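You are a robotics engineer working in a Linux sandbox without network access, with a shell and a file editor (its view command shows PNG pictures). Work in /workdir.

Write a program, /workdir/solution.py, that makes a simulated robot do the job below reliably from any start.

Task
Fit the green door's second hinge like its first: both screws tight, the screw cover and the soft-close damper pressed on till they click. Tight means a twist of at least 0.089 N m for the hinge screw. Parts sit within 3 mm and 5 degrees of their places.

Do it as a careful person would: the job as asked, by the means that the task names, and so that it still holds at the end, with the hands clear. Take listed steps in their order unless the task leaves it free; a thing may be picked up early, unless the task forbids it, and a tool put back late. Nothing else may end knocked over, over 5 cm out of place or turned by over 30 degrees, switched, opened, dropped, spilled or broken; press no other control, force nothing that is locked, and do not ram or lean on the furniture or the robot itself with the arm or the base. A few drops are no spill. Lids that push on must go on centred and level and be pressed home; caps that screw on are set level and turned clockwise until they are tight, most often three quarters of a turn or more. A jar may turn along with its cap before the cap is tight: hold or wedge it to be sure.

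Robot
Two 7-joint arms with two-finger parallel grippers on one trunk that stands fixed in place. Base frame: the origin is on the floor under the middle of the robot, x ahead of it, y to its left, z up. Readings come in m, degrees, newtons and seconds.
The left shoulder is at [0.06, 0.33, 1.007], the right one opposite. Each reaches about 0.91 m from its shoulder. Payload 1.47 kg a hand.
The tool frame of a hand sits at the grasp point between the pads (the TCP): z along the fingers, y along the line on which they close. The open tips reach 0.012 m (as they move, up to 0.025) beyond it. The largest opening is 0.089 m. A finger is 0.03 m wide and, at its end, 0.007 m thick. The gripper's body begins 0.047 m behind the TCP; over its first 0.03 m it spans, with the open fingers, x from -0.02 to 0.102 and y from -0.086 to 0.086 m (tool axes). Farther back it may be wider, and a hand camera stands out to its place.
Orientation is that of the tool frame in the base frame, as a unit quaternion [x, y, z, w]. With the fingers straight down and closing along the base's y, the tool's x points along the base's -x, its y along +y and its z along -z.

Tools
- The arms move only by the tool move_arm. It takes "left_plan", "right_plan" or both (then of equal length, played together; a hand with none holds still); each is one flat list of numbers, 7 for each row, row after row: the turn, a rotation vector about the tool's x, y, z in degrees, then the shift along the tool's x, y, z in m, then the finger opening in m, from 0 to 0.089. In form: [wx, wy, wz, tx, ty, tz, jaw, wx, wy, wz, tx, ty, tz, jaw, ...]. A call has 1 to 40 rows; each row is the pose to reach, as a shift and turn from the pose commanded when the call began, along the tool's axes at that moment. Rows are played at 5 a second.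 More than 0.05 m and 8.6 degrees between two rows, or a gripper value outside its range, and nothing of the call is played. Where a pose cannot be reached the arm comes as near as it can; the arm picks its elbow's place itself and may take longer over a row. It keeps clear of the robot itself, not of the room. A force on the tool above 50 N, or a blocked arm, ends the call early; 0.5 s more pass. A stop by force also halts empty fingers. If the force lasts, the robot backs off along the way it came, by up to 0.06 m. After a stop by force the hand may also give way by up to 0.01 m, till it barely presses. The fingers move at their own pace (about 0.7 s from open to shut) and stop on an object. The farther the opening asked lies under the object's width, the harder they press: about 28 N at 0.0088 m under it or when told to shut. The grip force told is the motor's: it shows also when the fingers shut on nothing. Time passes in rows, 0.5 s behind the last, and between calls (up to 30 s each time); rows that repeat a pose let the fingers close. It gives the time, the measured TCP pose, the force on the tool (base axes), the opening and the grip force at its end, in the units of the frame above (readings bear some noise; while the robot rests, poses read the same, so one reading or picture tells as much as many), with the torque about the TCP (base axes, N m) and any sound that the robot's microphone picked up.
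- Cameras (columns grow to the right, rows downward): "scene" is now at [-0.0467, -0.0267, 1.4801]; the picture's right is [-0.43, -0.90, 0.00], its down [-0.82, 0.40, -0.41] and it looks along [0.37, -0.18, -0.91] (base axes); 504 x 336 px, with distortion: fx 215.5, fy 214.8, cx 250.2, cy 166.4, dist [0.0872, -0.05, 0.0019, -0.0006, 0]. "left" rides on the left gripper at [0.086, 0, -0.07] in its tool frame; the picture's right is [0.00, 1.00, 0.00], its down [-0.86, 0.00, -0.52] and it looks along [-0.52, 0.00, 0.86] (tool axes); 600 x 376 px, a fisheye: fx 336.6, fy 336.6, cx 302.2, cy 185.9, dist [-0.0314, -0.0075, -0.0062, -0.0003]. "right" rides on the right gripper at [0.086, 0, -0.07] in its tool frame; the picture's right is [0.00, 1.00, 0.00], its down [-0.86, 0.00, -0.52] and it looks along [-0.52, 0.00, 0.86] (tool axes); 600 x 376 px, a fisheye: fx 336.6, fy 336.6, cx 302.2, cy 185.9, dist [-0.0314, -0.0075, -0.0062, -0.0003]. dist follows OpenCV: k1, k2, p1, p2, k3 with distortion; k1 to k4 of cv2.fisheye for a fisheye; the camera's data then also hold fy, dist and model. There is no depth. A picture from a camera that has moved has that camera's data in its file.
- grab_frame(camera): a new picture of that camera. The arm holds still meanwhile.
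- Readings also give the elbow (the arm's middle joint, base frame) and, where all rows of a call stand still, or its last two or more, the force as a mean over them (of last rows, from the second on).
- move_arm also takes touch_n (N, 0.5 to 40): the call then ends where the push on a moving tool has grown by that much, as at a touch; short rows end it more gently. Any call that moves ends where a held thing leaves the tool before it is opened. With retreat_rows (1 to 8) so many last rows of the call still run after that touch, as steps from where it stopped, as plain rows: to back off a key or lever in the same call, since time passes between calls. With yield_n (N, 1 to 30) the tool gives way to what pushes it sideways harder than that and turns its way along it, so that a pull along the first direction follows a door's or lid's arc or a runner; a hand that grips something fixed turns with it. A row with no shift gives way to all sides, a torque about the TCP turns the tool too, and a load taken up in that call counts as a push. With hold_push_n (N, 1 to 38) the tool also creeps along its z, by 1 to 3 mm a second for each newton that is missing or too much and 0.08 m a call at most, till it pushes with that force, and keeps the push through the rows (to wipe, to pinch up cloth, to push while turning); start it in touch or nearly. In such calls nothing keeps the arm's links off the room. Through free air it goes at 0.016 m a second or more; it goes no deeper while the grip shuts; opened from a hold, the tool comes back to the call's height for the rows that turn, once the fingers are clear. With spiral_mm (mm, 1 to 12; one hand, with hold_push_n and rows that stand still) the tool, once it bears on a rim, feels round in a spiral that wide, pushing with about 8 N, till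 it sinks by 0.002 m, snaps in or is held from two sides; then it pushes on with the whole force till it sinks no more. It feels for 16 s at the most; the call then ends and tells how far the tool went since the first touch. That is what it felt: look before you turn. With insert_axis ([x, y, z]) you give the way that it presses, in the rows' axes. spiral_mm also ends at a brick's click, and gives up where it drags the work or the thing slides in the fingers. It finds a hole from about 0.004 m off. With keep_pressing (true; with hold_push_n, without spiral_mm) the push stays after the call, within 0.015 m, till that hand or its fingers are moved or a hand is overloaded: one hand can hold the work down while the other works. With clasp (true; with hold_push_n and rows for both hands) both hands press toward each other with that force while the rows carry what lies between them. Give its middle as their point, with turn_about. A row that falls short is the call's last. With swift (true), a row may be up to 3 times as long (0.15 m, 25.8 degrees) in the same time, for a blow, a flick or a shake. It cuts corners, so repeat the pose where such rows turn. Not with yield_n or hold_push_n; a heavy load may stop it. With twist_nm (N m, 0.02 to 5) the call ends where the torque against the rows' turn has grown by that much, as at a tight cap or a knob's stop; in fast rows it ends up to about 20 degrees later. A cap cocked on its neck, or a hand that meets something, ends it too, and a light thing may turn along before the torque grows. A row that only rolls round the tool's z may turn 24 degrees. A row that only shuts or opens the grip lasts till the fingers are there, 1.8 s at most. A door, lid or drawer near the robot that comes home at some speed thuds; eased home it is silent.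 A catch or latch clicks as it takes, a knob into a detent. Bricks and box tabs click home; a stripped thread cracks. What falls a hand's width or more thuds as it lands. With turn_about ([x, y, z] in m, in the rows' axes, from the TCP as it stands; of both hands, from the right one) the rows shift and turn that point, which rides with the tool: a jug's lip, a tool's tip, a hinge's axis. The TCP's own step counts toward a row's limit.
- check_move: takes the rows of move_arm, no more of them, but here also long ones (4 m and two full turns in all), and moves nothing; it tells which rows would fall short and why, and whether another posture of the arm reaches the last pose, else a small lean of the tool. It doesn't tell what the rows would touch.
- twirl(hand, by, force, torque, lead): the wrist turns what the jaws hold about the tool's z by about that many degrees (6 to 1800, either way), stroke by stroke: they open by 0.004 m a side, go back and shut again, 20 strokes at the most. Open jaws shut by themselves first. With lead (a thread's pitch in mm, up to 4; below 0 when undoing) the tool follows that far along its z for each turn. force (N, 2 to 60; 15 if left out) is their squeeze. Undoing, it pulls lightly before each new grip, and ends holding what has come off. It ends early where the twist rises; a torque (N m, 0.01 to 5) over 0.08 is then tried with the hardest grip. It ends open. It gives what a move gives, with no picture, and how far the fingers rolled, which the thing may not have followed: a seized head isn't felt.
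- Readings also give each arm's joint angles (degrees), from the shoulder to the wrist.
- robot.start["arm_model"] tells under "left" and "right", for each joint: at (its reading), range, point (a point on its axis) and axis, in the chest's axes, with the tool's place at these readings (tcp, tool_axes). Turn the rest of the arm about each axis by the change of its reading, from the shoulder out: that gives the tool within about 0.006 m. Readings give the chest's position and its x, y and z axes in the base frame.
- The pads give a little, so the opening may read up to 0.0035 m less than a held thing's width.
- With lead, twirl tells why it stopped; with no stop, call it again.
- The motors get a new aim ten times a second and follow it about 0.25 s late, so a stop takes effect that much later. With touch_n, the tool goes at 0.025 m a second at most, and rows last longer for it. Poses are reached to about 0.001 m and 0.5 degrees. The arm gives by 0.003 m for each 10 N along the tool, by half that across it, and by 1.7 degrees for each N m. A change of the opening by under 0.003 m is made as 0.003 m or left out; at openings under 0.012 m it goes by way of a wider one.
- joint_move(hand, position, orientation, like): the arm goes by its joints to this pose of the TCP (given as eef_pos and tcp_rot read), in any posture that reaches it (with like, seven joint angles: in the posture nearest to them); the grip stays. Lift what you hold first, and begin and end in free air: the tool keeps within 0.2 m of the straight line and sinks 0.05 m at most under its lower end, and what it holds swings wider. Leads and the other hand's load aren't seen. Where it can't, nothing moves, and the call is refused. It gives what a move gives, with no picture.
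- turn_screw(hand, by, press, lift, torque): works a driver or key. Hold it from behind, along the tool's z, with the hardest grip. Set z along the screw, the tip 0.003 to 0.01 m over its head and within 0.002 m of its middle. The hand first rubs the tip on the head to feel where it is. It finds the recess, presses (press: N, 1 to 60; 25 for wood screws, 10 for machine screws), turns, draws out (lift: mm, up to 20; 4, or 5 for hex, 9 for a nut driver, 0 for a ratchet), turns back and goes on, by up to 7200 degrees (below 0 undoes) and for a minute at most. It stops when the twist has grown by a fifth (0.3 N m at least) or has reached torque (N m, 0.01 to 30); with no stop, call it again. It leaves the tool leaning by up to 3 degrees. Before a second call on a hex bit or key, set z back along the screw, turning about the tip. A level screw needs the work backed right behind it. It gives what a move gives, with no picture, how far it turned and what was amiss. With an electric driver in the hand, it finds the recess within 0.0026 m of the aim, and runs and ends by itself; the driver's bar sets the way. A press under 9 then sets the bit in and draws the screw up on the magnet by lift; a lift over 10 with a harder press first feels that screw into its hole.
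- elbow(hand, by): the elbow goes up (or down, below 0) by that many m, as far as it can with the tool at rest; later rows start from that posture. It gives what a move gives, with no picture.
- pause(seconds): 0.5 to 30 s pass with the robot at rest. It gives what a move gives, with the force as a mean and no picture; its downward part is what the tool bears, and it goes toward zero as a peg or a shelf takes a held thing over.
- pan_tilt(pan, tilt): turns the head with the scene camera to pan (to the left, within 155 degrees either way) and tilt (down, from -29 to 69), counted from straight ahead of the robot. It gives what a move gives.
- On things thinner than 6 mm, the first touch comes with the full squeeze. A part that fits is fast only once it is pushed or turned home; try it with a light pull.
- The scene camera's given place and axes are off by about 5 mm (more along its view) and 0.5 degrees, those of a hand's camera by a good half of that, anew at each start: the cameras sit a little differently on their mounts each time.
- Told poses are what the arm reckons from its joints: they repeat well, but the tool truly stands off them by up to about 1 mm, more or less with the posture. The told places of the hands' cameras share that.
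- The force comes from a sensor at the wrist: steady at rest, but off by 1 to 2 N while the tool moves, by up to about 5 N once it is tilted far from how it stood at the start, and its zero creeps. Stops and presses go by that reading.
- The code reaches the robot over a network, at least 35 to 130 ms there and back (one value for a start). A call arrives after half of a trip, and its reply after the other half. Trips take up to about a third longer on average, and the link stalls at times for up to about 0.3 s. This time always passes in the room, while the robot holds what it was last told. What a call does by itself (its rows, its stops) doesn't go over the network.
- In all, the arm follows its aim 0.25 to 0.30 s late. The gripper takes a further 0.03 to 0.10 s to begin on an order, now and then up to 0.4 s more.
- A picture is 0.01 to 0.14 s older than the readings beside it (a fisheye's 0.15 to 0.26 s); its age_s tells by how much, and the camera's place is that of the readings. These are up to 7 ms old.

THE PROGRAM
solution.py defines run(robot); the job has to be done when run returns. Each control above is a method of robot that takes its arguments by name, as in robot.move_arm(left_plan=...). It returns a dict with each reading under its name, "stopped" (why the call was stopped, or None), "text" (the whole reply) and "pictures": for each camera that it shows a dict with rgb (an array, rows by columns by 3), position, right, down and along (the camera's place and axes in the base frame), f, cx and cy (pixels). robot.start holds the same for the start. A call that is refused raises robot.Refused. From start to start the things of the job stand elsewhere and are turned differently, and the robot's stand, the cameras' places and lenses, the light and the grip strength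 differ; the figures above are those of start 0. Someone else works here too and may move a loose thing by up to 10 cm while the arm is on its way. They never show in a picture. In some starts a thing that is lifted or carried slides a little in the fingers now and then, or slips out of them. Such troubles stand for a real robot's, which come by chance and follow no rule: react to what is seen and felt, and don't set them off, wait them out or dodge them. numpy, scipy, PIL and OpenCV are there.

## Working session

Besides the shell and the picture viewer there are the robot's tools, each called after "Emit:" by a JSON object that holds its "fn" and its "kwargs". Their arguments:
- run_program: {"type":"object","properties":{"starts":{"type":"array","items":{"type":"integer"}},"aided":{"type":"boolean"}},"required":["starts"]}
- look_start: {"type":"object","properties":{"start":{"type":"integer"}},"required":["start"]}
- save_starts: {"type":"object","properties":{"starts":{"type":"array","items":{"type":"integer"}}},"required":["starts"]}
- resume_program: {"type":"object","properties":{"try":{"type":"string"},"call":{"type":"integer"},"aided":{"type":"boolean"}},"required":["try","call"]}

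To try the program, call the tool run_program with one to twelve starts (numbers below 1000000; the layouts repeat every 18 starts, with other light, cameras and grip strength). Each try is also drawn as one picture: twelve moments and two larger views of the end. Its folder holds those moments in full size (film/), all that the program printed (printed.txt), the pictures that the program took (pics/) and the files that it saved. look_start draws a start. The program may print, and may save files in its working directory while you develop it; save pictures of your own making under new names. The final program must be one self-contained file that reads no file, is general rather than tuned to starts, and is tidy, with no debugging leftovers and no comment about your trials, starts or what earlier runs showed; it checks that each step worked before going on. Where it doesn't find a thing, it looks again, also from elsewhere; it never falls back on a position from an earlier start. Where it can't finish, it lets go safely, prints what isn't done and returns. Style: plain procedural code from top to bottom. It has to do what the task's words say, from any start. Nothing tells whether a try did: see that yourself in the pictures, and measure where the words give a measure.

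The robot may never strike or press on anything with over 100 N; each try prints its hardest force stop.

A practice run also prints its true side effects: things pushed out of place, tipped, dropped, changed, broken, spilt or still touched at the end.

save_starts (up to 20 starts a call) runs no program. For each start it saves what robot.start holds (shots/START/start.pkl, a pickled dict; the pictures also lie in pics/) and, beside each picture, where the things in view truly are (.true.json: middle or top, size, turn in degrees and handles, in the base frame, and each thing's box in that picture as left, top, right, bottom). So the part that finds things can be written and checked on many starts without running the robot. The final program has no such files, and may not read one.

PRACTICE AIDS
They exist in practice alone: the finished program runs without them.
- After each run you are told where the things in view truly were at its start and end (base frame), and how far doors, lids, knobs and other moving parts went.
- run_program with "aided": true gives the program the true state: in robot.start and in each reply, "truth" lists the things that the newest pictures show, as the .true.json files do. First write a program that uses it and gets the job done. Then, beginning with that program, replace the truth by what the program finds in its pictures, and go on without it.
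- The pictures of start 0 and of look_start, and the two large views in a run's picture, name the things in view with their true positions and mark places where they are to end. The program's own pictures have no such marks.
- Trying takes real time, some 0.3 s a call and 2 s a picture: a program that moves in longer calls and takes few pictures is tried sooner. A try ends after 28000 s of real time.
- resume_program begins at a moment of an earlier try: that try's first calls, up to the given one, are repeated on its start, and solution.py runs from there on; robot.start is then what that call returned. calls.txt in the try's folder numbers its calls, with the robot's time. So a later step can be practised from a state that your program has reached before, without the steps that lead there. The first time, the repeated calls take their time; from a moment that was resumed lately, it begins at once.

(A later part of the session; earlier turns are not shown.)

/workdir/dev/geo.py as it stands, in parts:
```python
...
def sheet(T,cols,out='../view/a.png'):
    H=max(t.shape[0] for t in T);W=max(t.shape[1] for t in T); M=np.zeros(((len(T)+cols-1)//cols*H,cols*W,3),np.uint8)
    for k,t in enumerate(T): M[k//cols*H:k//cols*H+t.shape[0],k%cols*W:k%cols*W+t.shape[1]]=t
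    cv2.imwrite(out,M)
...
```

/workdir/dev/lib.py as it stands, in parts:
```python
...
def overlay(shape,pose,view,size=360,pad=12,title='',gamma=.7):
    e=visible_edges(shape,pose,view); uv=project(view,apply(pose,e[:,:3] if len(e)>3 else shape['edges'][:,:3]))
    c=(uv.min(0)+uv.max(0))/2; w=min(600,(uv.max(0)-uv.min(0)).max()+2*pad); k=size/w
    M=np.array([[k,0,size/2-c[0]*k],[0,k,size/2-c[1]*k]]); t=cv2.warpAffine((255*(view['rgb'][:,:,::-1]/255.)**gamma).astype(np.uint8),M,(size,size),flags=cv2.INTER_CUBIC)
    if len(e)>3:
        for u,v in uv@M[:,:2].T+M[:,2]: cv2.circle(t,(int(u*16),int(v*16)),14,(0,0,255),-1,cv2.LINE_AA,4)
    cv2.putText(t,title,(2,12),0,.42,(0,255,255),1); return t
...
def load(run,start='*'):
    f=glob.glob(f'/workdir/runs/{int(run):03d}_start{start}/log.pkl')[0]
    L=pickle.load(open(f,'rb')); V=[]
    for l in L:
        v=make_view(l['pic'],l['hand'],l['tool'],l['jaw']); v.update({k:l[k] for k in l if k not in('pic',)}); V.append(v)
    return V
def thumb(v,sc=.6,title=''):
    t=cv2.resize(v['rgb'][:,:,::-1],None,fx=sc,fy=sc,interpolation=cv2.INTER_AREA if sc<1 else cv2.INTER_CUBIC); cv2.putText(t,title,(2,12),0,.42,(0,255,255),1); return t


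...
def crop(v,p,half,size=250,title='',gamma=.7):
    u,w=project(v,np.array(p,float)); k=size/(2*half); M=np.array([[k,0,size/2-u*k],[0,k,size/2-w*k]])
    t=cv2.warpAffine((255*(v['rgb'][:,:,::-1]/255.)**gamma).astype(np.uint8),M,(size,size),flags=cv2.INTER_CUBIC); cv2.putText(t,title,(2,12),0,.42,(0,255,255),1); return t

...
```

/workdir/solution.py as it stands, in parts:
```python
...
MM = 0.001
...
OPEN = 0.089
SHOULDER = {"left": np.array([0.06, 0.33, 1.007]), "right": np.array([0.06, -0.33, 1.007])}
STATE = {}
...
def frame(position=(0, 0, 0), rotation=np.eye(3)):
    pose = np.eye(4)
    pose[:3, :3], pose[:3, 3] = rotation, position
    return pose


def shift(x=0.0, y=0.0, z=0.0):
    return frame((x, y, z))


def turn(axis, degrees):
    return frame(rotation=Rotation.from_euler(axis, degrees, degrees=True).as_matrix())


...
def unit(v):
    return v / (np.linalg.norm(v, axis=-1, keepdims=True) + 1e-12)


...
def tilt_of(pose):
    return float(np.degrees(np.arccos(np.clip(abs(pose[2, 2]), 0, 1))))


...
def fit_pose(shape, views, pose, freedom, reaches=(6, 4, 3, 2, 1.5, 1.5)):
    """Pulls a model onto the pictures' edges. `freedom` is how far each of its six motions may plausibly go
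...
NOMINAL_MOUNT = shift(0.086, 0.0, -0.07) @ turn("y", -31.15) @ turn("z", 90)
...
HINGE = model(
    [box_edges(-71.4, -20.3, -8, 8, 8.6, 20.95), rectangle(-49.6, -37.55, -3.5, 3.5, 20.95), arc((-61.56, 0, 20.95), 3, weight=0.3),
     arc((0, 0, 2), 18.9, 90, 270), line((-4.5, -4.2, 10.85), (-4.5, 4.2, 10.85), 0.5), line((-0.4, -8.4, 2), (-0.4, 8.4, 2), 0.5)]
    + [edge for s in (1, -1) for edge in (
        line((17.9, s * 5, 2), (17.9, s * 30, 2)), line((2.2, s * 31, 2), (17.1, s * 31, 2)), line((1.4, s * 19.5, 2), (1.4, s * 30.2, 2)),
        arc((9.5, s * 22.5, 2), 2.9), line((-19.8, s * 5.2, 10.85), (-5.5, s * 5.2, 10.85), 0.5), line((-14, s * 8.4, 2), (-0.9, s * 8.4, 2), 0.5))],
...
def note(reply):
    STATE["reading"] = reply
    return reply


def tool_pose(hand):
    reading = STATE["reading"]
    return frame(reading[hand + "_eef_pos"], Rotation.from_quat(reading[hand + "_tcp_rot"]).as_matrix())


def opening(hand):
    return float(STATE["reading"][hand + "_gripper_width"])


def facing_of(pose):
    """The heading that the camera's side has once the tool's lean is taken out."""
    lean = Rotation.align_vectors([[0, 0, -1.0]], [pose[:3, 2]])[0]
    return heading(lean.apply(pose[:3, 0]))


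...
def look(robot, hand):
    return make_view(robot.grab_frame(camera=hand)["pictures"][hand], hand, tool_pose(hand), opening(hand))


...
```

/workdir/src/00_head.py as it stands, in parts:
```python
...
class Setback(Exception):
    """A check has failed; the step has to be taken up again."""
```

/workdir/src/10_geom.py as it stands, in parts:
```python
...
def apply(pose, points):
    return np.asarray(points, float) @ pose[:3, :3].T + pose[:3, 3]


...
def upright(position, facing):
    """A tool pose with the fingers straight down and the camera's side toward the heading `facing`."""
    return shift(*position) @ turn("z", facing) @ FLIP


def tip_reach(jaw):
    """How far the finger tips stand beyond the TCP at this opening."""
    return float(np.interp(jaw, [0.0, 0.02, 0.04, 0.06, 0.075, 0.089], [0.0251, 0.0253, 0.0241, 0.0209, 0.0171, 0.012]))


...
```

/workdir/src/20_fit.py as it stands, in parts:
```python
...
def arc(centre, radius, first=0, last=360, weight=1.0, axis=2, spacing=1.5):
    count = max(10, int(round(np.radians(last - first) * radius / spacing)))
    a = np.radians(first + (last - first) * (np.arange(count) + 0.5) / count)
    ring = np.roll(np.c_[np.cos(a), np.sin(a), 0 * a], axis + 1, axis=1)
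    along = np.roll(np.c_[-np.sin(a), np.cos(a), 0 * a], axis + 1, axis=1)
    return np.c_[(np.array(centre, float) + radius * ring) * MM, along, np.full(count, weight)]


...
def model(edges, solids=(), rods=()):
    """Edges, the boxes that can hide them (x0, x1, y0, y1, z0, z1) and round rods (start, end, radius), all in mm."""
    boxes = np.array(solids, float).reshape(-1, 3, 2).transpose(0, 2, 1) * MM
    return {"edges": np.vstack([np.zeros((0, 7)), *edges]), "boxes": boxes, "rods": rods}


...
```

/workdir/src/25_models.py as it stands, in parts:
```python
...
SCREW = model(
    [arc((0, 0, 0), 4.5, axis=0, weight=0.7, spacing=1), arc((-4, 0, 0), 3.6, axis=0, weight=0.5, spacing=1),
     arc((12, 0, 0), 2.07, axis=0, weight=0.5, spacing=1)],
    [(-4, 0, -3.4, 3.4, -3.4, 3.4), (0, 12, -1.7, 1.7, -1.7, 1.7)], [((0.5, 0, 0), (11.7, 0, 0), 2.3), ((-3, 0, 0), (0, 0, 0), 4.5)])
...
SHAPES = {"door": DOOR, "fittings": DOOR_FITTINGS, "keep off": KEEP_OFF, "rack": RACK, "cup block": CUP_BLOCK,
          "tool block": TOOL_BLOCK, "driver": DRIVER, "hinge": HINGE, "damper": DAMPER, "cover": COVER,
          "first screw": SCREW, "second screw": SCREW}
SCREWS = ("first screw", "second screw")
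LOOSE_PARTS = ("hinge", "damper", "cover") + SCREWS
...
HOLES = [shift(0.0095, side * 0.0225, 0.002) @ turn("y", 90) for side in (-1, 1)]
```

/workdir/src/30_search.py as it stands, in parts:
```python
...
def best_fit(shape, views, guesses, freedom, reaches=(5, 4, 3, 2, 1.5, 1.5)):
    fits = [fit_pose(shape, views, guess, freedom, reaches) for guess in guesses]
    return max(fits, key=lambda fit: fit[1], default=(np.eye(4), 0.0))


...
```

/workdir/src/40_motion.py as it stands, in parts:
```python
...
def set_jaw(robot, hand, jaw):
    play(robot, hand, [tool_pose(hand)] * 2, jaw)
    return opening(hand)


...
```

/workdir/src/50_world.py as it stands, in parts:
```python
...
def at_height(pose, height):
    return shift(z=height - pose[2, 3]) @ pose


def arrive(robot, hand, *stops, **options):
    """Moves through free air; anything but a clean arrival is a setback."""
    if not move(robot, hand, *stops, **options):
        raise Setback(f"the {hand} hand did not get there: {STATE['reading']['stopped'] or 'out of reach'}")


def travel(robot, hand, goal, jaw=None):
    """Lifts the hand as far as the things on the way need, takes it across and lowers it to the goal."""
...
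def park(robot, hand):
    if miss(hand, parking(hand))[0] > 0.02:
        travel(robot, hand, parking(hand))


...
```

```bash
cd /workdir; cat > src/70_steps.py <<'E'

# ---------------------------------------------------------------- bringing a held part to its seat

# Sideways offsets (mm) at which a part is tried where it does not go in at once.
PECKS = ((0, 0), (0, 0), (0.9, 0), (-0.9, 0), (0, 0.9), (0, -0.9), (1.1, 1.1), (-1.1, -1.1), (1.1, -1.1), (-1.1, 1.1))


def see_held(view):
    """Measures how the held part sits in the fingers, also where it has slid or turned between them."""
    hand = view["hand"]
    name, grip = STATE["held"][hand]
    across = np.abs(grip[1, :3])
    freedom = np.r_[1.5 - 0.8 * across, 0.5 + 2.5 * across]
    pose, share = fit_pose(SHAPES[name], [view], view["tool"] @ grip, freedom)
    if share < 0.5:
        pads = shift(z=0.015)
        guesses = [view["tool"] @ pads @ shift(x * MM, 0, z * MM) @ turn("y", degrees) @ inv(pads) @ grip
                   for x in (0, -3, 3, -6, 6) for z in (0, -3, 3, 6) for degrees in (0, -8, 8, -16, 16)]
        pose, share = best_fit(SHAPES[name], [view], guesses, freedom)
    print("held", name, round(share, 2), show(inv(view["tool"] @ grip) @ pose))
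    if share < SURE:
        raise Setback(f"the {name} does not sit right in the fingers")
    STATE["held"][hand] = (name, inv(view["tool"]) @ pose)
    view["held"] = [STATE["held"][hand]]


def see_fixed(name, views):
    """Measures the door or the seated hinge again, as this hand's camera sees it from here."""
    pose, share = fit_pose(SHAPES[name], views, STATE["things"][name], (1.5, 1.5, 0.4, 0.05, 0.05, 0.5))
    print("fixed", name, round(share, 2), show(inv(STATE["things"][name]) @ pose))
    if share < SURE:
        raise Setback(f"the {name} is not where it was")
    return pose


def tool_for(hand, pose):
    """The tool pose that puts the held part at this pose."""
    return pose @ inv(STATE["held"][hand][1])


def hover(robot, hand, seat, work, back, up):
    """Shows the held part and the work to the hand's camera in one picture. Returns the seat as it is seen there."""
    tool = tool_for(hand, seat)
    travel(robot, hand, shift(*(-back * unit(tool[:3, 0] * [1, 1, 0]) + [0, 0, up])) @ tool)
    check_hold(hand)
    view = look(robot, hand)
    see_held(view)
    return see_fixed(work, [view]) @ inv(STATE["things"][work]) @ seat


def peck(robot, hand, seat, clear, entered, touch):
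    """Lowers the held part from `clear` above its seat until it gets within `entered` of it, trying beside where it does not."""
    for x, y in PECKS:
        goal = shift(x * MM, y * MM) @ tool_for(hand, seat)
        arrive(robot, hand, shift(z=clear) @ goal, rest=2)
        left = feel_down(robot, hand, goal, touch)
        print("peck", x, y, round(left * 1000, 1), show(inv(seat) @ tool_pose(hand) @ STATE["held"][hand][1]))
        if left < entered:
            return
        arrive(robot, hand, at_height(tool_pose(hand), goal[2, 3] + clear))
    raise Setback(f"the {STATE['held'][hand][0]} does not go in")


# ---------------------------------------------------------------- the hinge

def clear_hinge_place(robot):
    """Moves the parts away that the fitted hinge would put out of reach."""
    for name in LOOSE_PARTS[1:]:
        now, later = (grip_options(name, STATE["things"][name], things)
                      for things in (others_than(name), with_hinge_fitted(others_than(name))))
        if now and (not later or later[0]["cost"] > now[0]["cost"] + 2):
            lay_down(robot, take(robot, name)["hand"])


def seat_hinge(robot):
    hand = fetch(robot, "hinge")
    seat = hover(robot, hand, STATE["things"]["door"], "door", 0.03, 0.035)
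    peck(robot, hand, seat, 0.018, 0.005, 2.5)
    let_go(robot, hand)
    pose, share = fit_pose(HINGE, [look(robot, hand)], seat, (1, 1, 1, 1, 3, 2))
    STATE["things"]["hinge"] = pose
    print("seated", round(share, 2), show(inv(seat) @ pose))


STEPS = [("find the things", survey), ("clear the hinge's place", clear_hinge_place), ("seat the hinge", seat_hinge)]
E
python3 - <<'E'
p='/workdir/src/60_pick.py'; s=open(p).read()
s=s.replace('''def check_hold(hand, width):
    if abs(opening(hand) - width) > 0.003:''','''def check_hold(hand):
    if abs(opening(hand) - STATE["width"][hand]) > 0.003:''')
s=s.replace('''    grip = inv(choice["grip"])
    STATE["held"][hand] = (name, grip)
    del STATE["things"][name]
    check_hold(hand, choice["width"])
    arrive(robot, hand, shift(z=0.012) @ tool_pose(hand))
    check_hold(hand, choice["width"])
''','''    STATE["held"][hand] = (name, inv(tool_pose(hand)) @ STATE["things"].pop(name) if name not in SCREWS else inv(choice["grip"]))
    STATE["held"][hand][1][1] = inv(choice["grip"])[1]
    STATE["held"][hand] = (name, inv(choice["grip"]))
    STATE["width"][hand] = choice["width"]
    check_hold(hand)
    arrive(robot, hand, shift(z=0.012) @ tool_pose(hand))
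    check_hold(hand)
''')
s=s.replace('''    STATE["held"][hand] = (name, inv(tool_pose(hand)) @ STATE["things"].pop(name) if name not in SCREWS else inv(choice["grip"]))
    STATE["held"][hand][1][1] = inv(choice["grip"])[1]
    STATE["held"][hand] = (name, inv(choice["grip"]))
    STATE["width"][hand] = choice["width"]
''','''    del STATE["things"][name]
    STATE["held"][hand], STATE["width"][hand] = (name, inv(choice["grip"])), choice["width"]
''')
open(p,'w').write(s)
E
cat > src/90_run.py <<'E'

# ---------------------------------------------------------------- the job

def work(robot, steps):
    for title, step in steps:
        print("STEP", title)
        step(robot)


def run(robot):
    note(robot.start)
    STATE.update({"jaw": dict.fromkeys(HANDS, OPEN), "mount": dict.fromkeys(HANDS, NOMINAL_MOUNT),
                  "things": {}, "held": {}, "width": {}, "false screws": []})
    work(robot, STEPS)
E
cat > dev/log.py <<'E'

# ---- dev logging
import pickle, time, copy, base64, traceback
LOG=[]; STATES={}; RESUME=None; AFTER=None; LAST=None
np.set_printoptions(precision=4,suppress=True,linewidth=200)
OUT=open('trace.txt','w')
import builtins
def print(*a,**k): builtins.print(*a,file=OUT,flush=True)
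def say(*a): builtins.print(*a); print(*a)
def show(p): return np.r_[p[:3,3]*1000,Rotation.from_matrix(p[:3,:3]).as_euler('ZYX',degrees=True)].round(2)
def snap(): return copy.deepcopy({k:v for k,v in STATE.items() if k!='reading'})
class Logged:
    def __init__(s,robot,verbose=1): s.r=robot; s.start=robot.start; s.Refused=robot.Refused; s.n=0; s.verbose=verbose; s.truth=robot.start.get('truth'); s.tag=''
    def __getattr__(s,name):
        f=getattr(s.r,name)
        def g(**k):
            STATES.setdefault(s.n,snap())
            r=f(**k); s.n+=1
            if r.get('truth'): s.truth=r['truth']
            if name=='grab_frame':
                h=k['camera']
                LOG.append(dict(pic=r['pictures'][h],hand=h,tool=tool_pose(h) if h!='scene' else None,jaw=opening(h) if h!='scene' else 0,truth=r.get('truth'),call=s.n,tag=s.tag,
                   tools={x:tool_pose(x) for x in SHOULDER},jaws={x:opening(x) for x in SHOULDER},state=snap()))
                if s.verbose: print('#%d pic %d %s %s'%(s.n,len(LOG)-1,h,s.tag))
            elif s.verbose:
                hs=[h for h in SHOULDER if h+'_plan' in k or k.get('hand')==h] or ['right']
                o={a:b for a,b in k.items() if not a.endswith('_plan') and a not in('orientation','like','position','hand')}
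                if name=='check_move': print('#%d check'%s.n,r['text']); return r
                for h in hs:
                    p=frame(r[h+'_eef_pos'],Rotation.from_quat(r[h+'_tcp_rot']).as_matrix())
                    print('#%d t%.0f %s%s %s p%s f%.0f tilt%.1f F%s T%s jaw%.1f g%.0f %s'%(s.n,r['t'],'' if name=='move_arm' else name+' ',h[0],o or '',(p[:3,3]*1000).round(1),facing_of(p),tilt_of(p),np.round(r[h+'_force'],1),np.round(r[h+'_wrist_torque'],2),r[h+'_gripper_width']*1000,r[h+'_grip_force'],(r['stopped'] or '').replace('the force on the tool changed by as much','TOUCH')[:120 if 'by as much' not in (r['stopped'] or '') else 36]))
                extra={a:b for a,b in r.items() if not a.startswith(('left_','right_','chest','head')) and a not in('t','text','pictures','truth','stopped') and 'joints allow' not in a and not a.startswith('stopped')}
                if extra: print('    ',extra)
            return r
        return g
def dump(): pickle.dump(LOG,open('log.pkl','wb')); pickle.dump(STATES,open('states.pkl','wb'))
def T(robot,name):
    return [(np.round(np.array(t['centre'])*1000,1).tolist(),t.get('tilt'),t.get('yaw')) for t in robot.truth or [] if t['name']==name]
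def true_hinge(t): return shift(*t['centre'])@turn('z',t['yaw'])@turn('x',t['tilt'])@shift(0,.0267,-.0045)@turn('z',90)
_run=run
def _marked(k,title,step):
    def g(robot):
        STATE['step']=k; STATES[robot.n]=snap(); say('== step %d %s at call %d'%(k,title,robot.n)); return step(robot)
    return title,g
def run(robot):
    robot=Logged(robot); STEPS[:]=[_marked(k,*s) for k,s in enumerate(STEPS)][:LAST]
    try:
        if RESUME:
            robot.n,st=pickle.loads(base64.b64decode(RESUME)); STATE.update(st); note(robot.start)
            if AFTER: AFTER(robot)
            else: work(robot,STEPS[st['step']:])
        else: _run(robot)
        STATE['step']=STATE.get('step',0)+1
    except Exception: say(traceback.format_exc()[-900:])
    finally: STATES[robot.n]=snap(); say('== end at call',robot.n,'t',STATE['reading']['t']); dump()
E
cat > dev/mk.py <<'E'
"""mk.py [RUN CALL] [last=N] [step=K] [start=S] [ex=file]: dev build"""
import sys,glob,pickle,base64,py_compile
a=[x for x in sys.argv[1:] if '=' not in x]; o=dict(x.split('=') for x in sys.argv[1:] if '=' in x)
s=''.join(open(f).read() for f in sorted(glob.glob('/workdir/src/*.py')))+open('/workdir/dev/log.py').read()
if a:
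    f=glob.glob('/workdir/runs/%03d_start%s/states.pkl'%(int(a[0]),o.get('start','*')))[0]; st=pickle.load(open(f,'rb'))[int(a[1])]
    if 'step' in o: st['step']=int(o['step'])
    s+='RESUME=%r\n'%base64.b64encode(pickle.dumps((int(a[1]),st))).decode(); print(f,'step',st.get('step'))
if 'last' in o: s+='LAST=%s\n'%o['last']
if 'ex' in o: s+=open('/workdir/dev/'+o['ex']).read()
open('/workdir/solution.py','w').write(s); py_compile.compile('/workdir/solution.py',doraise=True)
E
python3 dev/mk.py
```

```text
(no output)
```

Emit:
{"fn": "run_program", "kwargs": {"starts": [0], "aided": true}}

```text
start 0: the program ran to its end; ended at 196 s after 72 calls; force stops 0; side effects: none; picture: runs/024_start0/film.png
truly, at the start (base frame, m): loose cup hinge middle [0.297, -0.238, 0.752], turned -15.0 degrees; hinge screw middle [0.351, -0.068, 0.743], turned -113.0 degrees; hinge screw middle [0.357, -0.134, 0.743], turned -34.0 degrees; hinge screw cover middle [0.274, -0.059, 0.745], turned 12.0 degrees; soft-close damper middle [0.282, 0.062, 0.751], turned 137.0 degrees; electric cross screwdriver middle [0.469, -0.235, 0.899], turned -91.0 degrees; way bar (green end pushed in: it drives in; red: o middle [0.464, -0.235, 0.848], slid to 0.005 (shut -0.005, open 0.005); electric cross screwdriver shaft middle [0.47, -0.235, 0.795], turned to 0.0 degrees (shut 0.0, open 360.0); tool block middle [0.47, -0.235, 0.775], turned -91.0 degrees; hinge leaflet middle [0.709, -0.015, 0.873], turned -90.0 degrees; handover label middle [0.433, 0.335, 0.8], turned -90.0 degrees; label feeder middle [0.473, 0.335, 0.77], turned -90.0 degrees
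truly, at the end (base frame, m): loose cup hinge middle [0.388, -0.055, 0.767], turned -90.0 degrees; hinge screw middle [0.297, 0.153, 0.743], turned 7.0 degrees; hinge screw middle [0.357, -0.134, 0.743], turned -34.0 degrees; hinge screw cover middle [0.274, -0.059, 0.745], turned 12.0 degrees; soft-close damper middle [0.282, 0.062, 0.751], turned 137.0 degrees; tool block middle [0.47, -0.235, 0.775], turned -91.0 degrees; electric cross screwdriver middle [0.469, -0.235, 0.899], turned -91.0 degrees; hinge leaflet middle [0.709, -0.015, 0.873], turned -90.0 degrees; handover box right front ear middle [0.277, 0.508, 0.741], turned to -0.0 degrees (shut 90.0, open 0.0); handover box front wall middle [0.276, 0.61, 0.741], turned to 0.0 degrees (shut 90.0, open 0.0); handover box right outer wall middle [0.357, 0.497, 0.741], turned to -0.0 degrees (shut 90.0, open 0.0); handover box right wall top middle [0.357, 0.464, 0.741], turned to -0.0 degrees (shut 90.0, open 0.0); handover box right inner wall middle [0.357, 0.432, 0.741], turned to -0.0 degrees (shut 90.0, open 0.0); handover box middle [0.357, 0.61, 0.741], turned -90.0 degrees; handover label middle [0.433, 0.335, 0.8], turned -90.0 degrees; handover box right back ear middle [0.437, 0.508, 0.741], turned to 0.0 degrees (shut 90.0, open 0.0)
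truly, parts that move: way bar (green end pushed in: it drives in; red: o slides from -5 (shut) to 5 (open) mm: 5 at the start, 5 to 5 on the way, 5 at the end; electric cross screwdriver shaft turns from 0 (shut) to 360 (open) degrees: 0 at the start, 0 to 0 on the way, 0 at the end; handover box right front ear turns from 90 (shut) to 0 (open) degrees: -0 at the start, -0 to -0 on the way, -0 at the end; handover box front wall turns from 90 (shut) to 0 (open) degrees: 0 at the start, 0 to 0 on the way, 0 at the end; handover box right outer wall turns from 90 (shut) to 0 (open) degrees: -0 at the start, -0 to -0 on the way, -0 at the end; handover box right wall top turns from 90 (shut) to 0 (open) degrees: -0 at the start, -0 to -0 on the way, -0 at the end; handover box right inner wall turns from 90 (shut) to 0 (open) degrees: -0 at the start, -0 to -0 on the way, -0 at the end; handover box right back ear turns from 90 (shut) to 0 (open) degrees: 0 at the start, 0 to 0 on the way, 0 at the end
== step 0 find the things at call 0
== step 1 clear the hinge's place at call 30
== step 2 seat the hinge at call 56
== end at call 72 t 196.0
```

```bash
cd /workdir; cut -c1-200 runs/024_start0/trace.txt
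```

```text
STEP find the things
== step 0 find the things at call 0
#1 t1 l  p[ 488.3   62.8 1111.2] f180 tilt0.0 F[0.  0.  0.1] T[ 0.    0.   -0.01] jaw88.7 g0 
#2 t5 joint_move l  p[ 249.6  519.9 1099.9] f45 tilt0.1 F[ 0.  -0.1  0.1] T[0.01 0.   0.  ] jaw88.7 g0 
#3 t6 r  p[ 454.1 -337.2 1110.1] f180 tilt0.1 F[ 0.   0.1 -0.1] T[-0.02 -0.01  0.  ] jaw88.7 g0 
#4 t10 joint_move r  p[ 249.9 -520.1 1100. ] f-45 tilt0.1 F[-0.2  0.2 -0.1] T[-0.02 -0.04 -0.01] jaw88.7 g0 
#5 t14 l  p[ 400.3  159.9 1049.8] f-0 tilt0.3 F[0.1 0.  0. ] T[-0.01  0.02  0.01] jaw88.7 g0 
#6 pic 0 left 
#7 t17 l  p[ 401.     0.5 1050.8] f-90 tilt0.2 F[0.1 0.  0. ] T[0.01 0.02 0.  ] jaw88.7 g0 
#8 pic 1 left 
#9 t22 l  p[ 249.2  520.  1098.9] f45 tilt0.2 F[0.1 0.  0.1] T[0.   0.02 0.  ] jaw88.7 g0 
#10 t26 r  p[ 399.5 -260.  1050.1] f0 tilt0.2 F[-0.2 -0.1 -0.2] T[ 0.02 -0.03  0.  ] jaw88.7 g0 
#11 pic 2 right 
#12 t29 r  p[ 401.2  -59.6 1050.6] f90 tilt0.2 F[-0.2  0.  -0.2] T[-0.01 -0.03 -0.01] jaw88.7 g0 
#13 pic 3 right 
#14 t32 r  p[ 339.1 -180.6 1049.5] f155 tilt0.3 F[0.  0.  0.1] T[0.02 0.   0.  ] jaw88.7 g0 
#15 pic 4 right 
#16 t34 r  p[ 366.5 -196.1 1050.1] f150 tilt0.1 F[-0.3 -0.2 -0.3] T[ 0.04 -0.04  0.  ] jaw88.7 g0 
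#17 pic 5 right 
#18 t37 r  p[ 446.4 -146.1 1049.5] f90 tilt0.0 F[ 0.2  0.1 -0.3] T[-0.01  0.02 -0.01] jaw88.7 g0 
#19 pic 6 right 
#20 t41 r  p[ 435.5 -235.7 1050.7] f-0 tilt0.2 F[-0.3  0.1 -0.1] T[-0.01 -0.05 -0.01] jaw88.7 g0 
#21 pic 7 right 
driver 0.74 [0.6154 0.    ] [ 469.71 -234.21  745.38   -0.77   -0.21    0.33] [ 470.34 -235.31  808.21   -0.64    0.04   -0.08]
#22 t48 r  p[ 303.9 -184.9  920. ] f155 tilt0.1 F[-0.1 -0.1  0. ] T[ 0.01 -0.01  0.  ] jaw88.7 g0 
#23 pic 8 right 
#24 t51 r  p[305.   46.1 919.8] f180 tilt0.2 F[-0.2 -0.4 -0.3] T[ 0.07 -0.03 -0.01] jaw88.7 g0 
#25 pic 9 right 
#26 t59 r  p[ 252.7 -520.7 1099.6] f-45 tilt0.4 F[-0.4 -0.1 -0.1] T[ 0.02 -0.06  0.  ] jaw88.7 g0 
#27 t67 l  p[ 307.1 -114.2  920.2] f-180 tilt0.3 F[ 0.  -0.1  0. ] T[0.02 0.   0.  ] jaw88.7 g0 
#28 pic 10 left 
#29 t70 l  p[305.4 146.  919.6] f-165 tilt0.5 F[-0.1 -0.2  0.1] T[ 0.04 -0.02 -0.01] jaw88.7 g0 
#30 pic 11 left 
STEP clear the hinge's place
== step 1 clear the hinge's place at call 30
#31 t101 l  p[357.7 -80.3 838.7] f-61 tilt0.3 F[ 0.  -0.2  0.1] T[0.03 0.   0.  ] jaw14.4 g0 
#32 pic 12 left 
second screw seen 0.62 [348.71 -64.01 743.53 -60.63  12.49  -0.14]
#33 t103 l  p[358.  -79.9 794.2] f-61 tilt0.2 F[0.1 0.  0. ] T[0.   0.01 0.  ] jaw14.4 g0 
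#34 pic 13 left 
second screw seen 0.05 [360.29 -93.64 743.62 129.37  12.49  -0.57]
#35 t109 l  p[ 252.6  519.  1102. ] f45 tilt0.3 F[ 0.1 -0.2  0.1] T[ 0.02  0.03 -0.01] jaw14.4 g0 
#36 t117 r  p[ 306.2 -184.7  921.2] f155 tilt0.2 F[ 0.   0.2 -0.1] T[-0.02 -0.01  0.  ] jaw88.7 g0 
#37 pic 14 right 
#38 t120 r  p[305.9  45.7 920. ] f180 tilt0.3 F[ 0.1 -0.1  0. ] T[ 0.03 -0.01 -0.01] jaw88.7 g0 
#39 pic 15 right 
#40 t128 r  p[ 249.  -519.8 1102.1] f-45 tilt0.3 F[ 0.1 -0.1  0.1] T[0.02 0.   0.  ] jaw88.7 g0 
#41 t136 l  p[ 305.8 -115.   921.5] f-180 tilt0.5 F[ 0.1 -0.1 -0.1] T[ 0.01  0.02 -0.01] jaw88.7 g0 
#42 pic 16 left 
#43 t139 l  p[304.3 145.5 921.3] f-165 tilt0.3 F[ 0.  -0.1  0.1] T[ 0.02  0.01 -0.01] jaw88.7 g0 
#44 pic 17 left 
#45 t148 l  p[327.7  -8.7 839.2] f-70 tilt0.6 F[0.  0.  0.2] T[ 0.    0.   -0.01] jaw14.4 g0 
#46 pic 18 left 
second screw seen 0.67 [322.29  10.14 743.81 -69.73  12.47   0.49]
#47 t150 l  p[328.3  -6.6 794.9] f-70 tilt0.0 F[ 0.2 -0.1 -0.1] T[ 0.02  0.03 -0.01] jaw14.4 g0 
#48 pic 19 left 
second screw seen 0.68 [321.82  10.04 743.62 -68.83  12.5    0.69]
#49 t151 l  p[328.1  -7.3 785. ] f-69 tilt0.8 F[ 0.1 -0.1  0.2] T[ 0.01  0.01 -0.01] jaw14.4 g0 
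#50 t153 l {'touch_n': 2.5} p[328.   -7.1 765.1] f-69 tilt0.6 F[ 0.1 -0.1  0.8] T[ 0.04  0.02 -0.01] jaw14.4 g0 stopped in row 7 (left hand): TOUCH 
#51 t155 l  p[328.   -7.1 765.1] f-69 tilt0.8 F[ 0.  -0.2  0.1] T[ 0.03  0.01 -0.01] jaw4.0 g26 
#52 t156 l  p[328.   -6.8 776.9] f-69 tilt0.7 F[ 0.  -0.1  0. ] T[ 0.01  0.   -0.01] jaw4.0 g26 
#53 t162 l  p[302.3 164.1 777.2] f60 tilt0.1 F[0.1 0.  0.1] T[ 0.01  0.01 -0.01] jaw4.0 g25 
#54 t163 l {'touch_n': 2.5} p[302.3 165.2 764.7] f60 tilt0.3 F[-0.3  0.   1. ] T[0.03 0.01 0.  ] jaw4.0 g25 stopped in row 6 (left hand): TOUCH 
#55 t164 l  p[303.1 164.7 765.1] f60 tilt0.3 F[ 0.8 -0.8  1.9] T[ 0.01 -0.01 -0.01] jaw15.7 g0 
#56 t166 l  p[303.2 164.8 799.4] f60 tilt0.3 F[ 0.  -0.1  0.1] T[ 0.01  0.   -0.01] jaw16.0 g0 
STEP seat the hinge
== step 2 seat the hinge at call 56
#57 t171 l  p[ 249.5  520.7 1100.2] f45 tilt0.1 F[0.1 0.  0. ] T[ 0.    0.02 -0.01] jaw16.0 g0 
#58 t177 r  p[ 294.  -248.8  848.4] f74 tilt0.6 F[ 0.5 -0.1  0.2] T[0.02 0.03 0.  ] jaw29.5 g0 
#59 pic 20 right 
hinge seen 0.62 [ 304.43 -212.1   755.31   74.9   -18.82   -0.56]
#60 t180 r  p[ 293.7 -249.2  804.1] f75 tilt1.0 F[0.4 0.1 0. ] T[ 0.    0.03 -0.01] jaw29.5 g0 
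#61 pic 21 right 
hinge seen 0.67 [ 303.97 -212.73  754.66   74.61  -18.74    0.35]
#62 t182 r  p[ 294.6 -249.9  793.6] f75 tilt0.6 F[-0.1  0.1  0.1] T[ 0.   -0.05 -0.02] jaw29.5 g0 
#63 t184 r {'touch_n': 2.5} p[ 294.  -250.   773.4] f75 tilt1.1 F[0.1 0.  0.5] T[0. 0. 0.] jaw29.5 g0 
#64 t185 r  p[ 294.5 -249.   773.4] f75 tilt1.1 F[0.1 0.1 0.4] T[ 0.04 -0.02 -0.01] jaw16.0 g28 
#65 t186 r  p[ 293.7 -249.6  785.6] f75 tilt1.1 F[ 0.1 -0.2 -0.3] T[ 0.03 -0.01  0.  ] jaw16.0 g28 
#66 t190 r  p[355.4 -54.4 825.8] f0 tilt18.3 F[ 0.   0.  -0.6] T[ 0.   -0.03 -0.02] jaw16.0 g28 
#67 pic 22 right 
held hinge 0.67 [-0.28  0.05  0.73 -0.07  0.35 -0.29]
fixed door 0.83 [ 0.08 -0.28  0.07  0.08 -0.    0.  ]
#68 t192 r  p[383.6 -55.6 808.1] f0 tilt17.6 F[ 0.1  0.3 -0.6] T[-0.04  0.    0.01] jaw16.0 g28 
#69 t194 r {'touch_n': 2.5} p[384.4 -55.1 791.1] f0 tilt17.5 F[-0.2 -0.1  0.3] T[-0.03 -0.07 -0.01] jaw16.0 g28 stopped in row 6 (right hand): TOUCH
peck 0 0 0.4 [ 0.13  0.29  0.51 -0.05 -0.15  0.29]
#70 t195 r  p[384.4 -55.1 791.1] f0 tilt17.5 F[0.  0.1 0.3] T[-0.01 -0.04  0.  ] jaw28.4 g0 
#71 t196 r  p[384.5 -55.2 825.5] f0 tilt17.5 F[ 0.1  0.2 -0.2] T[-0.03  0.    0.  ] jaw28.4 g0 
#72 pic 23 right 
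seated 0.63 [ 0.14  0.37 -0.01 -0.05  0.02  0.07]
== end at call 72 t 196.0
```

```bash
cd /workdir; sed -i 's/abs(x + 38) \/ 15/abs(x + 40) \/ 15/; s/for x in (-38, -46, -56)/for x in (-40, -48, -57)/' src/60_pick.py; python3 - <<'E'
p='/workdir/src/70_steps.py'; s=open(p).read()
a=s.index('STEPS = ')
s=s[:a]+'''# ---------------------------------------------------------------- starting the screws by hand

HANDOVER = upright((0.34, 0.03, 0.87), -100)


def stood_up(screw, facing):
    """A screw at the same place with its point straight down, turned as a hand with this facing holds it."""
    return upright(screw[:3, 3], facing) @ turn("y", -90)


def hand_over(robot):
    """The left hand turns its screw head up, and the right hand takes it by the head."""
    name, facing = STATE["held"]["left"][0], facing_of(HANDOVER)
    travel(robot, "left", HANDOVER @ turn("y", 77.5))
    check_hold("left")
    see_held(look(robot, "left"))
    screw = tool_pose("left") @ STATE["held"]["left"][1]
    level = Rotation.align_vectors([[0, 0, -1.0]], [screw[:3, 0]])[0].as_matrix()
    arrive(robot, "left", tool_for("left", frame(screw[:3, 3], level @ screw[:3, :3])))
    screw = stood_up(tool_pose("left") @ STATE["held"]["left"][1], facing)
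    grip = shift(z=tip_reach(0.009) - 0.0025) @ turn("y", -90)
    travel(robot, "right", shift(z=0.02) @ screw @ inv(grip), 0.015)
    for height in (0.01, 0.0):
        guesses = [screw @ shift(0, y * MM, z * MM) for y in (0, -1.5, 1.5) for z in (0, -1.5, 1.5)]
        seen, share = best_fit(SCREW, [look(robot, "right")], guesses, (0.5, 1.5, 1.5, 0.01, 1, 1), (3, 2, 1.5, 1.5))
        print("offered", round(share, 2), show(inv(screw) @ seen))
        screw = stood_up(seen, facing)
        if height:
            arrive(robot, "right", shift(z=height) @ screw @ inv(grip))
            left = feel_down(robot, "right", screw @ inv(grip), 2, 0.003)
            print("left", left)
            screw = shift(z=left) @ screw
    set_jaw(robot, "right", 0.0)
    STATE["held"]["right"], STATE["width"]["right"] = (name, grip), 0.009
    check_hold("right")
    del STATE["held"]["left"]
    set_jaw(robot, "left", 0.02)
    arrive(robot, "right", shift(z=0.02) @ tool_pose("right"))
    arrive(robot, "left", tool_pose("left") @ shift(z=-0.06))
    park(robot, "left")


def start_screw(robot, k):
    fetch(robot, SCREWS[k])
    hand_over(robot)
    hole = STATE["things"]["hinge"] @ HOLES[k]
    seat = hover(robot, "right", stood_up(shift(z=0.01) @ hole, 100), "hinge", 0.0, 0.012)


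STEPS = [("find the things", survey), ("clear the hinge's place", clear_hinge_place), ("seat the hinge", seat_hinge),
         ("start the first screw", lambda robot: start_screw(robot, 0))]
'''
open(p,'w').write(s)
E
python3 dev/mk.py 24 72
```

```text
/workdir/runs/024_start0/states.pkl step 3
```

Emit:
{"fn": "resume_program", "kwargs": {"try": "024_start0", "call": 72, "aided": true}}

```text
start 0: the program ran to its end; ended at 239 s after 19 calls; force stops 0; side effects: dh screw1 is still touched; picture: runs/025_start0/film.png
truly, at the start (base frame, m): loose cup hinge middle [0.297, -0.238, 0.752], turned -15.0 degrees; hinge screw middle [0.351, -0.068, 0.743], turned -113.0 degrees; hinge screw middle [0.357, -0.134, 0.743], turned -34.0 degrees; hinge screw cover middle [0.274, -0.059, 0.745], turned 12.0 degrees; soft-close damper middle [0.282, 0.062, 0.751], turned 137.0 degrees; electric cross screwdriver middle [0.469, -0.235, 0.899], turned -91.0 degrees; way bar (green end pushed in: it drives in; red: o middle [0.464, -0.235, 0.848], slid to 0.005 (shut -0.005, open 0.005); electric cross screwdriver shaft middle [0.47, -0.235, 0.795], turned to 0.0 degrees (shut 0.0, open 360.0); tool block middle [0.47, -0.235, 0.775], turned -91.0 degrees; hinge leaflet middle [0.709, -0.015, 0.873], turned -90.0 degrees; handover label middle [0.433, 0.335, 0.8], turned -90.0 degrees; label feeder middle [0.473, 0.335, 0.77], turned -90.0 degrees
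truly, at the end (base frame, m): loose cup hinge middle [0.388, -0.055, 0.767], turned -90.0 degrees; hinge screw middle [0.297, 0.153, 0.743], turned 7.0 degrees; hinge screw middle [0.336, 0.007, 0.879], turned 84.0 degrees; hinge screw cover middle [0.274, -0.059, 0.745], turned 12.0 degrees; soft-close damper middle [0.282, 0.062, 0.751], turned 137.0 degrees; electric cross screwdriver middle [0.469, -0.235, 0.899], turned -91.0 degrees; way bar (green end pushed in: it drives in; red: o middle [0.464, -0.235, 0.848], slid to 0.005 (shut -0.005, open 0.005); electric cross screwdriver shaft middle [0.47, -0.235, 0.795], turned to 0.0 degrees (shut 0.0, open 360.0); tool block middle [0.47, -0.235, 0.775], turned -91.0 degrees; label feeder middle [0.473, 0.335, 0.77], turned -90.0 degrees; hinge leaflet middle [0.709, -0.015, 0.873], turned -90.0 degrees; handover box right inner wall middle [0.357, 0.432, 0.741], turned to -0.0 degrees (shut 90.0, open 0.0)
truly, parts that move: way bar (green end pushed in: it drives in; red: o slides from -5 (shut) to 5 (open) mm: 5 at the start, 5 to 5 on the way, 5 at the end; electric cross screwdriver shaft turns from 0 (shut) to 360 (open) degrees: 0 at the start, 0 to 0 on the way, 0 at the end; handover box right front ear turns from 90 (shut) to 0 (open) degrees: -0 at the start, -0 to -0 on the way, -0 at the end; handover box front wall turns from 90 (shut) to 0 (open) degrees: 0 at the start, 0 to 0 on the way, 0 at the end; handover box right outer wall turns from 90 (shut) to 0 (open) degrees: -0 at the start, -0 to -0 on the way, -0 at the end; handover box right wall top turns from 90 (shut) to 0 (open) degrees: -0 at the start, -0 to -0 on the way, -0 at the end; handover box right inner wall turns from 90 (shut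) to 0 (open) degrees: -0 at the start, -0 to -0 on the way, -0 at the end; handover box right back ear turns from 90 (shut) to 0 (open) degrees: 0 at the start, 0 to 0 on the way, 0 at the end
== step 3 start the first screw at call 72
^^^
  File "solution.py", line 1145, in work
    step(robot)
    ~~~~^^^^^^^
  File "solution.py", line 1195, in g
    STATE['step']=k; STATES[robot.n]=snap(); say('== step %d %s at call %d'%(k,title,robot.n)); return step(robot)
                                                                                                       ~~~~^^^^^^^
  File "solution.py", line 1138, in <lambda>
    ("start the first screw", lambda robot: start_screw(robot, 0))]
                                            ~~~~~~~~~~~^^^^^^^^^^
  File "solution.py", line 1132, in start_screw
    hand_over(robot)
    ~~~~~~~~~^^^^^^^
  File "solution.py", line 1122, in hand_over
    check_hold("right")
    ~~~~~~~~~~^^^^^^^^^
  File "solution.py", line 938, in check_hold
    raise Setback(f"the {hand} hand does not hold the {STATE['held'][hand][0]}")
<run_path>.Setback: the right hand does not hold the first screw

== end at call 91 t 239.2
```

```bash
cd /workdir; cut -c1-200 runs/025_start0/trace.txt
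```

```text
STEP start the first screw
== step 3 start the first screw at call 72
#73 t201 r  p[ 249.8 -519.6 1100.4] f-45 tilt0.1 F[0.1 0.2 0.3] T[-0.01 -0.02 -0.02] jaw28.4 g0 
#74 t210 l  p[ 370.2 -130.   840.3] f-164 tilt1.2 F[ 0.1 -0.1  0. ] T[ 0.    0.02 -0.02] jaw12.8 g0 
#75 pic 0 left 
first screw seen 0.61 [ 353.04 -134.81  743.57   13.78   12.49    0.39]
#76 t212 l  p[ 370.5 -130.2  794.4] f-166 tilt0.1 F[ 0.  -0.2  0.1] T[ 0.03  0.   -0.01] jaw12.8 g0 
#77 pic 1 left 
first screw seen 0.4 [ 352.25 -134.88  743.61   14.15   12.48    0.47]
#78 t213 l  p[ 370.8 -131.8  785.1] f-166 tilt0.7 F[ 0.  -0.1  0.1] T[ 0.    0.   -0.02] jaw12.8 g0 
#79 t215 l {'touch_n': 2.5} p[ 370.3 -130.6  764.8] f-166 tilt0.1 F[-0.1  0.   0.6] T[ 0.02 -0.01 -0.01] jaw12.8 g0 stopped in row 7 (left hand): TOUCH 
#80 t216 l  p[ 370.3 -130.6  764.8] f-166 tilt0.1 F[-0.1 -0.1  0.2] T[ 0.02 -0.01 -0.01] jaw4.0 g26 
#81 t217 l  p[ 370.4 -130.9  777.4] f-166 tilt0.1 F[-0.1 -0.1  0. ] T[ 0.01 -0.01 -0.01] jaw4.0 g26 
#82 t223 l  p[340.   30.8 869.5] f-100 tilt77.6 F[ 0.2  0.2 -0.1] T[ 0.01 -0.03  0.  ] jaw4.0 g25 
#83 pic 2 left 
held first screw 0.62 [ 0.39 -0.13  0.65 -0.    0.46 -0.  ]
#84 t224 l  p[339.9  30.6 869.7] f-100 tilt77.0 F[0.2 0.3 0. ] T[ 0.02 -0.03  0.  ] jaw4.0 g26 
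#85 t229 r  p[335.9   7.2 925.7] f-100 tilt0.1 F[0.1 0.1 0.6] T[ 0.   -0.01 -0.02] jaw15.7 g0 
#86 pic 3 right 
offered 0.39 [ 0.03 -0.37  1.09 -0.01  0.02  0.  ]
#87 t230 r  p[336.    8.1 915.2] f-100 tilt0.1 F[0.2 0.1 0.4] T[ 0.    0.01 -0.01] jaw15.7 g0 
#88 t232 r {'touch_n': 2} p[336.6   7.9 907.6] f-100 tilt0.1 F[-0.1 -0.4  1.1] T[ 0.    0.   -0.01] jaw15.7 g1 stopped in row 5 (right hand): TOUCH
#89 t233 r {'touch_n': 2} p[336.6   8.1 907.5] f-100 tilt0.1 F[-0.3 -0.8  1. ] T[-0.01 -0.04 -0.01] jaw16.0 g1 stopped in row 2 (right hand): TOUCH
left 0.0022207635001406656
#90 pic 4 right 
offered 0.48 [ 0.02 -0.05 -1.88  0.03 -0.08 -0.  ]
#91 t239 r  p[336.7   8.1 907.4] f-100 tilt0.1 F[ 0.2 -0.3  0.2] T[-0.03  0.01  0.02] jaw14.8 g28 
^^^
  File "solution.py", line 1145, in work
    step(robot)
    ~~~~^^^^^^^
  File "solution.py", line 1195, in g
    STATE['step']=k; STATES[robot.n]=snap(); say('== step %d %s at call %d'%(k,title,robot.n)); return step(robot)
                                                                                                       ~~~~^^^^^^^
  File "solution.py", line 1138, in <lambda>
    ("start the first screw", lambda robot: start_screw(robot, 0))]
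                                            ~~~~~~~~~~~^^^^^^^^^^
  File "solution.py", line 1132, in start_screw
    hand_over(robot)
    ~~~~~~~~~^^^^^^^
  File "solution.py", line 1122, in hand_over
    check_hold("right")
    ~~~~~~~~~~^^^^^^^^^
  File "solution.py", line 938, in check_hold
    raise Setback(f"the {hand} hand does not hold the {STATE['held'][hand][0]}")
<run_path>.Setback: the right hand does not hold the first screw

== end at call 91 t 239.2
```

```bash
cd /workdir/dev; cat > p.py <<'E'
"""p.py RUN START idx,.. [half]: full pics with crops around the finger tips"""
from lib import *
V=load(sys.argv[1],sys.argv[2]); idx=[int(i) for i in sys.argv[3].split(',')] if len(sys.argv)>3 else range(len(V)); half=int(sys.argv[4]) if len(sys.argv)>4 else 70
out=[]
for i in idx:
    v=V[i]; STATE.update(v['state']); out.append(np.hstack([thumb(v,.8,'%d #%d'%(i,v['call']))[:300],crop(v,apply(v['tool'],(0,0,.03)),half,300)]))
sheet(out,2)
E
python3 p.py 25 0
```

```text
(no output)
```

View /workdir/view/a.png

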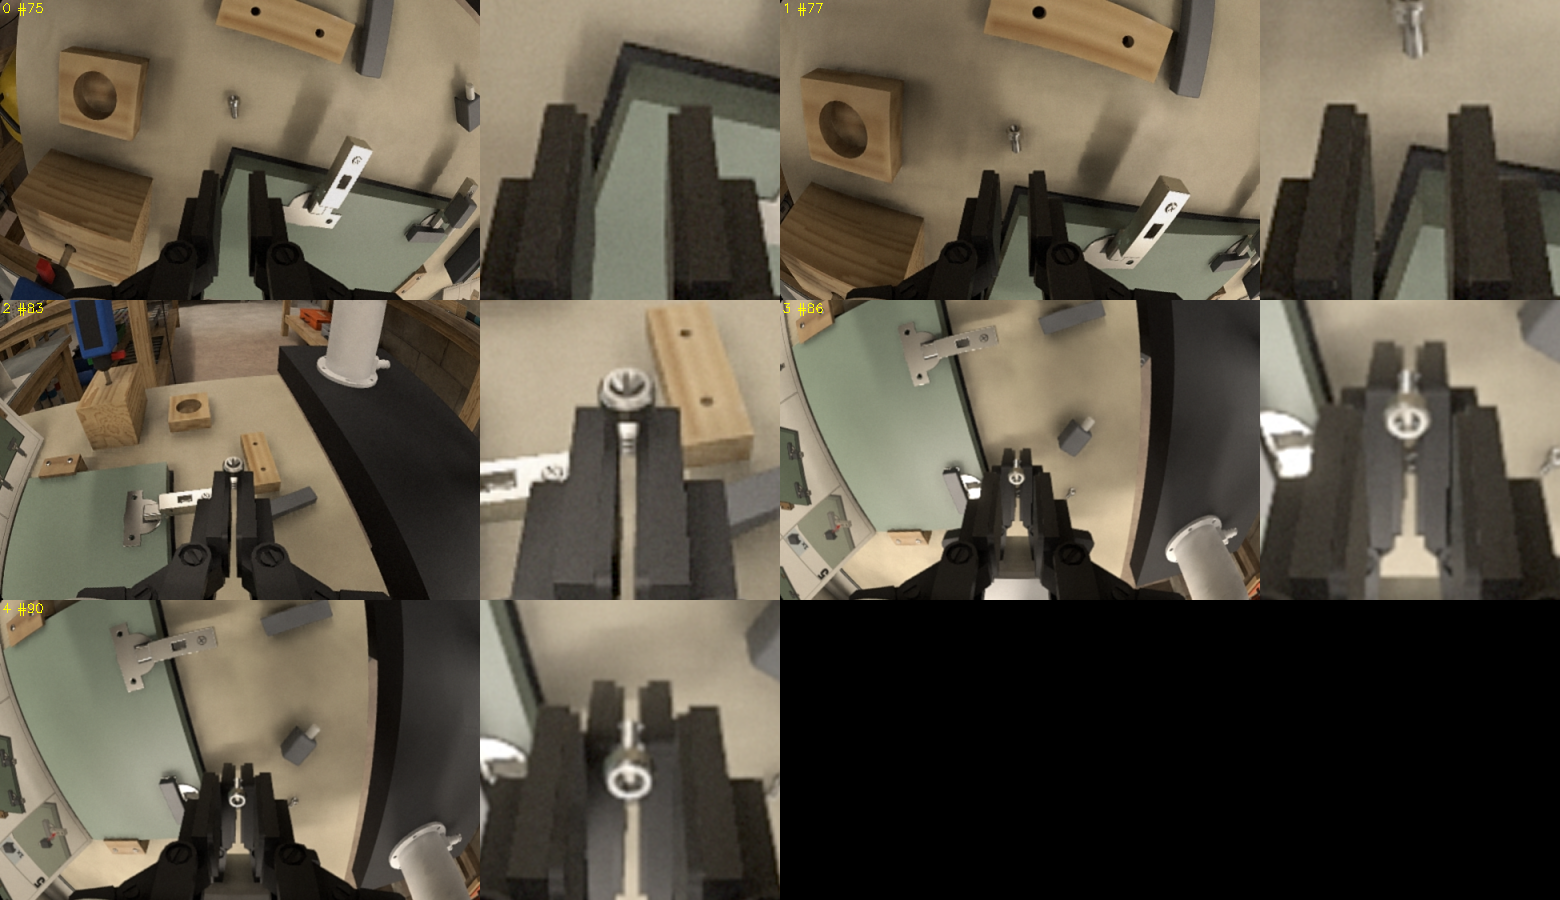

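```bash
cd /workdir/dev; cat > q1.py <<'E'
from lib import *
V=load(25,0); out=[]
HEAD=model([arc((-4,0,0),3.6,axis=0,spacing=.7),arc((-3,0,0),4.5,axis=0,spacing=.7,weight=.5),arc((0,0,0),4.5,axis=0,spacing=.7,weight=.5)],[(-3,0,-3.4,3.4,-3.4,3.4)],[((-3,0,0),(0,0,0),4.5)])
for i in(2,3,4):
    v=V[i]; STATE.update(v['state']); p=v['tools']['left']@STATE['held']['left'][1]
    out.append(crop(v,p[:3,3],26,400))
    q,s=fit_pose(HEAD,[v],p,(.5,1.5,1.5,.01,1,1),(3,2,1.5,1.5)); print(s,show(p),show(q),v['truth'] and [t['centre'] for t in v['truth'] if 'hinge screw'==t['name']])
    out.append(overlay(HEAD,q,v,400,10))
V=load(21,0); v=V[2]; STATE['things']={}; out.append(crop(v,(.424,-.077,.768),14,400))
V=load(20,0); v=V[3]; out.append(crop(v,(.424,-.0775,.775),20,400))
sheet(out,4)
E
python3 q1.py
```

```text
0.6737502801246533 [ 335.67    6.65  883.05  -51.87   89.85 -131.77] [ 335.96    7.56  882.97  -60.35   89.86 -140.24] [[0.297, 0.153, 0.743], [0.336, 0.008, 0.879]]
0.4464989783502558 [335.96   7.03 882.62 168.98  89.84  89.07] [336.3    7.57 882.68 139.99  89.86  60.07] [[0.297, 0.153, 0.743], [0.336, 0.007, 0.879]]
0.4657153246889554 [335.96   7.03 882.72 168.98  89.84  89.07] [336.36   7.38 882.79 151.03  89.75  71.12] [[0.297, 0.153, 0.743], [0.336, 0.008, 0.879]]
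```

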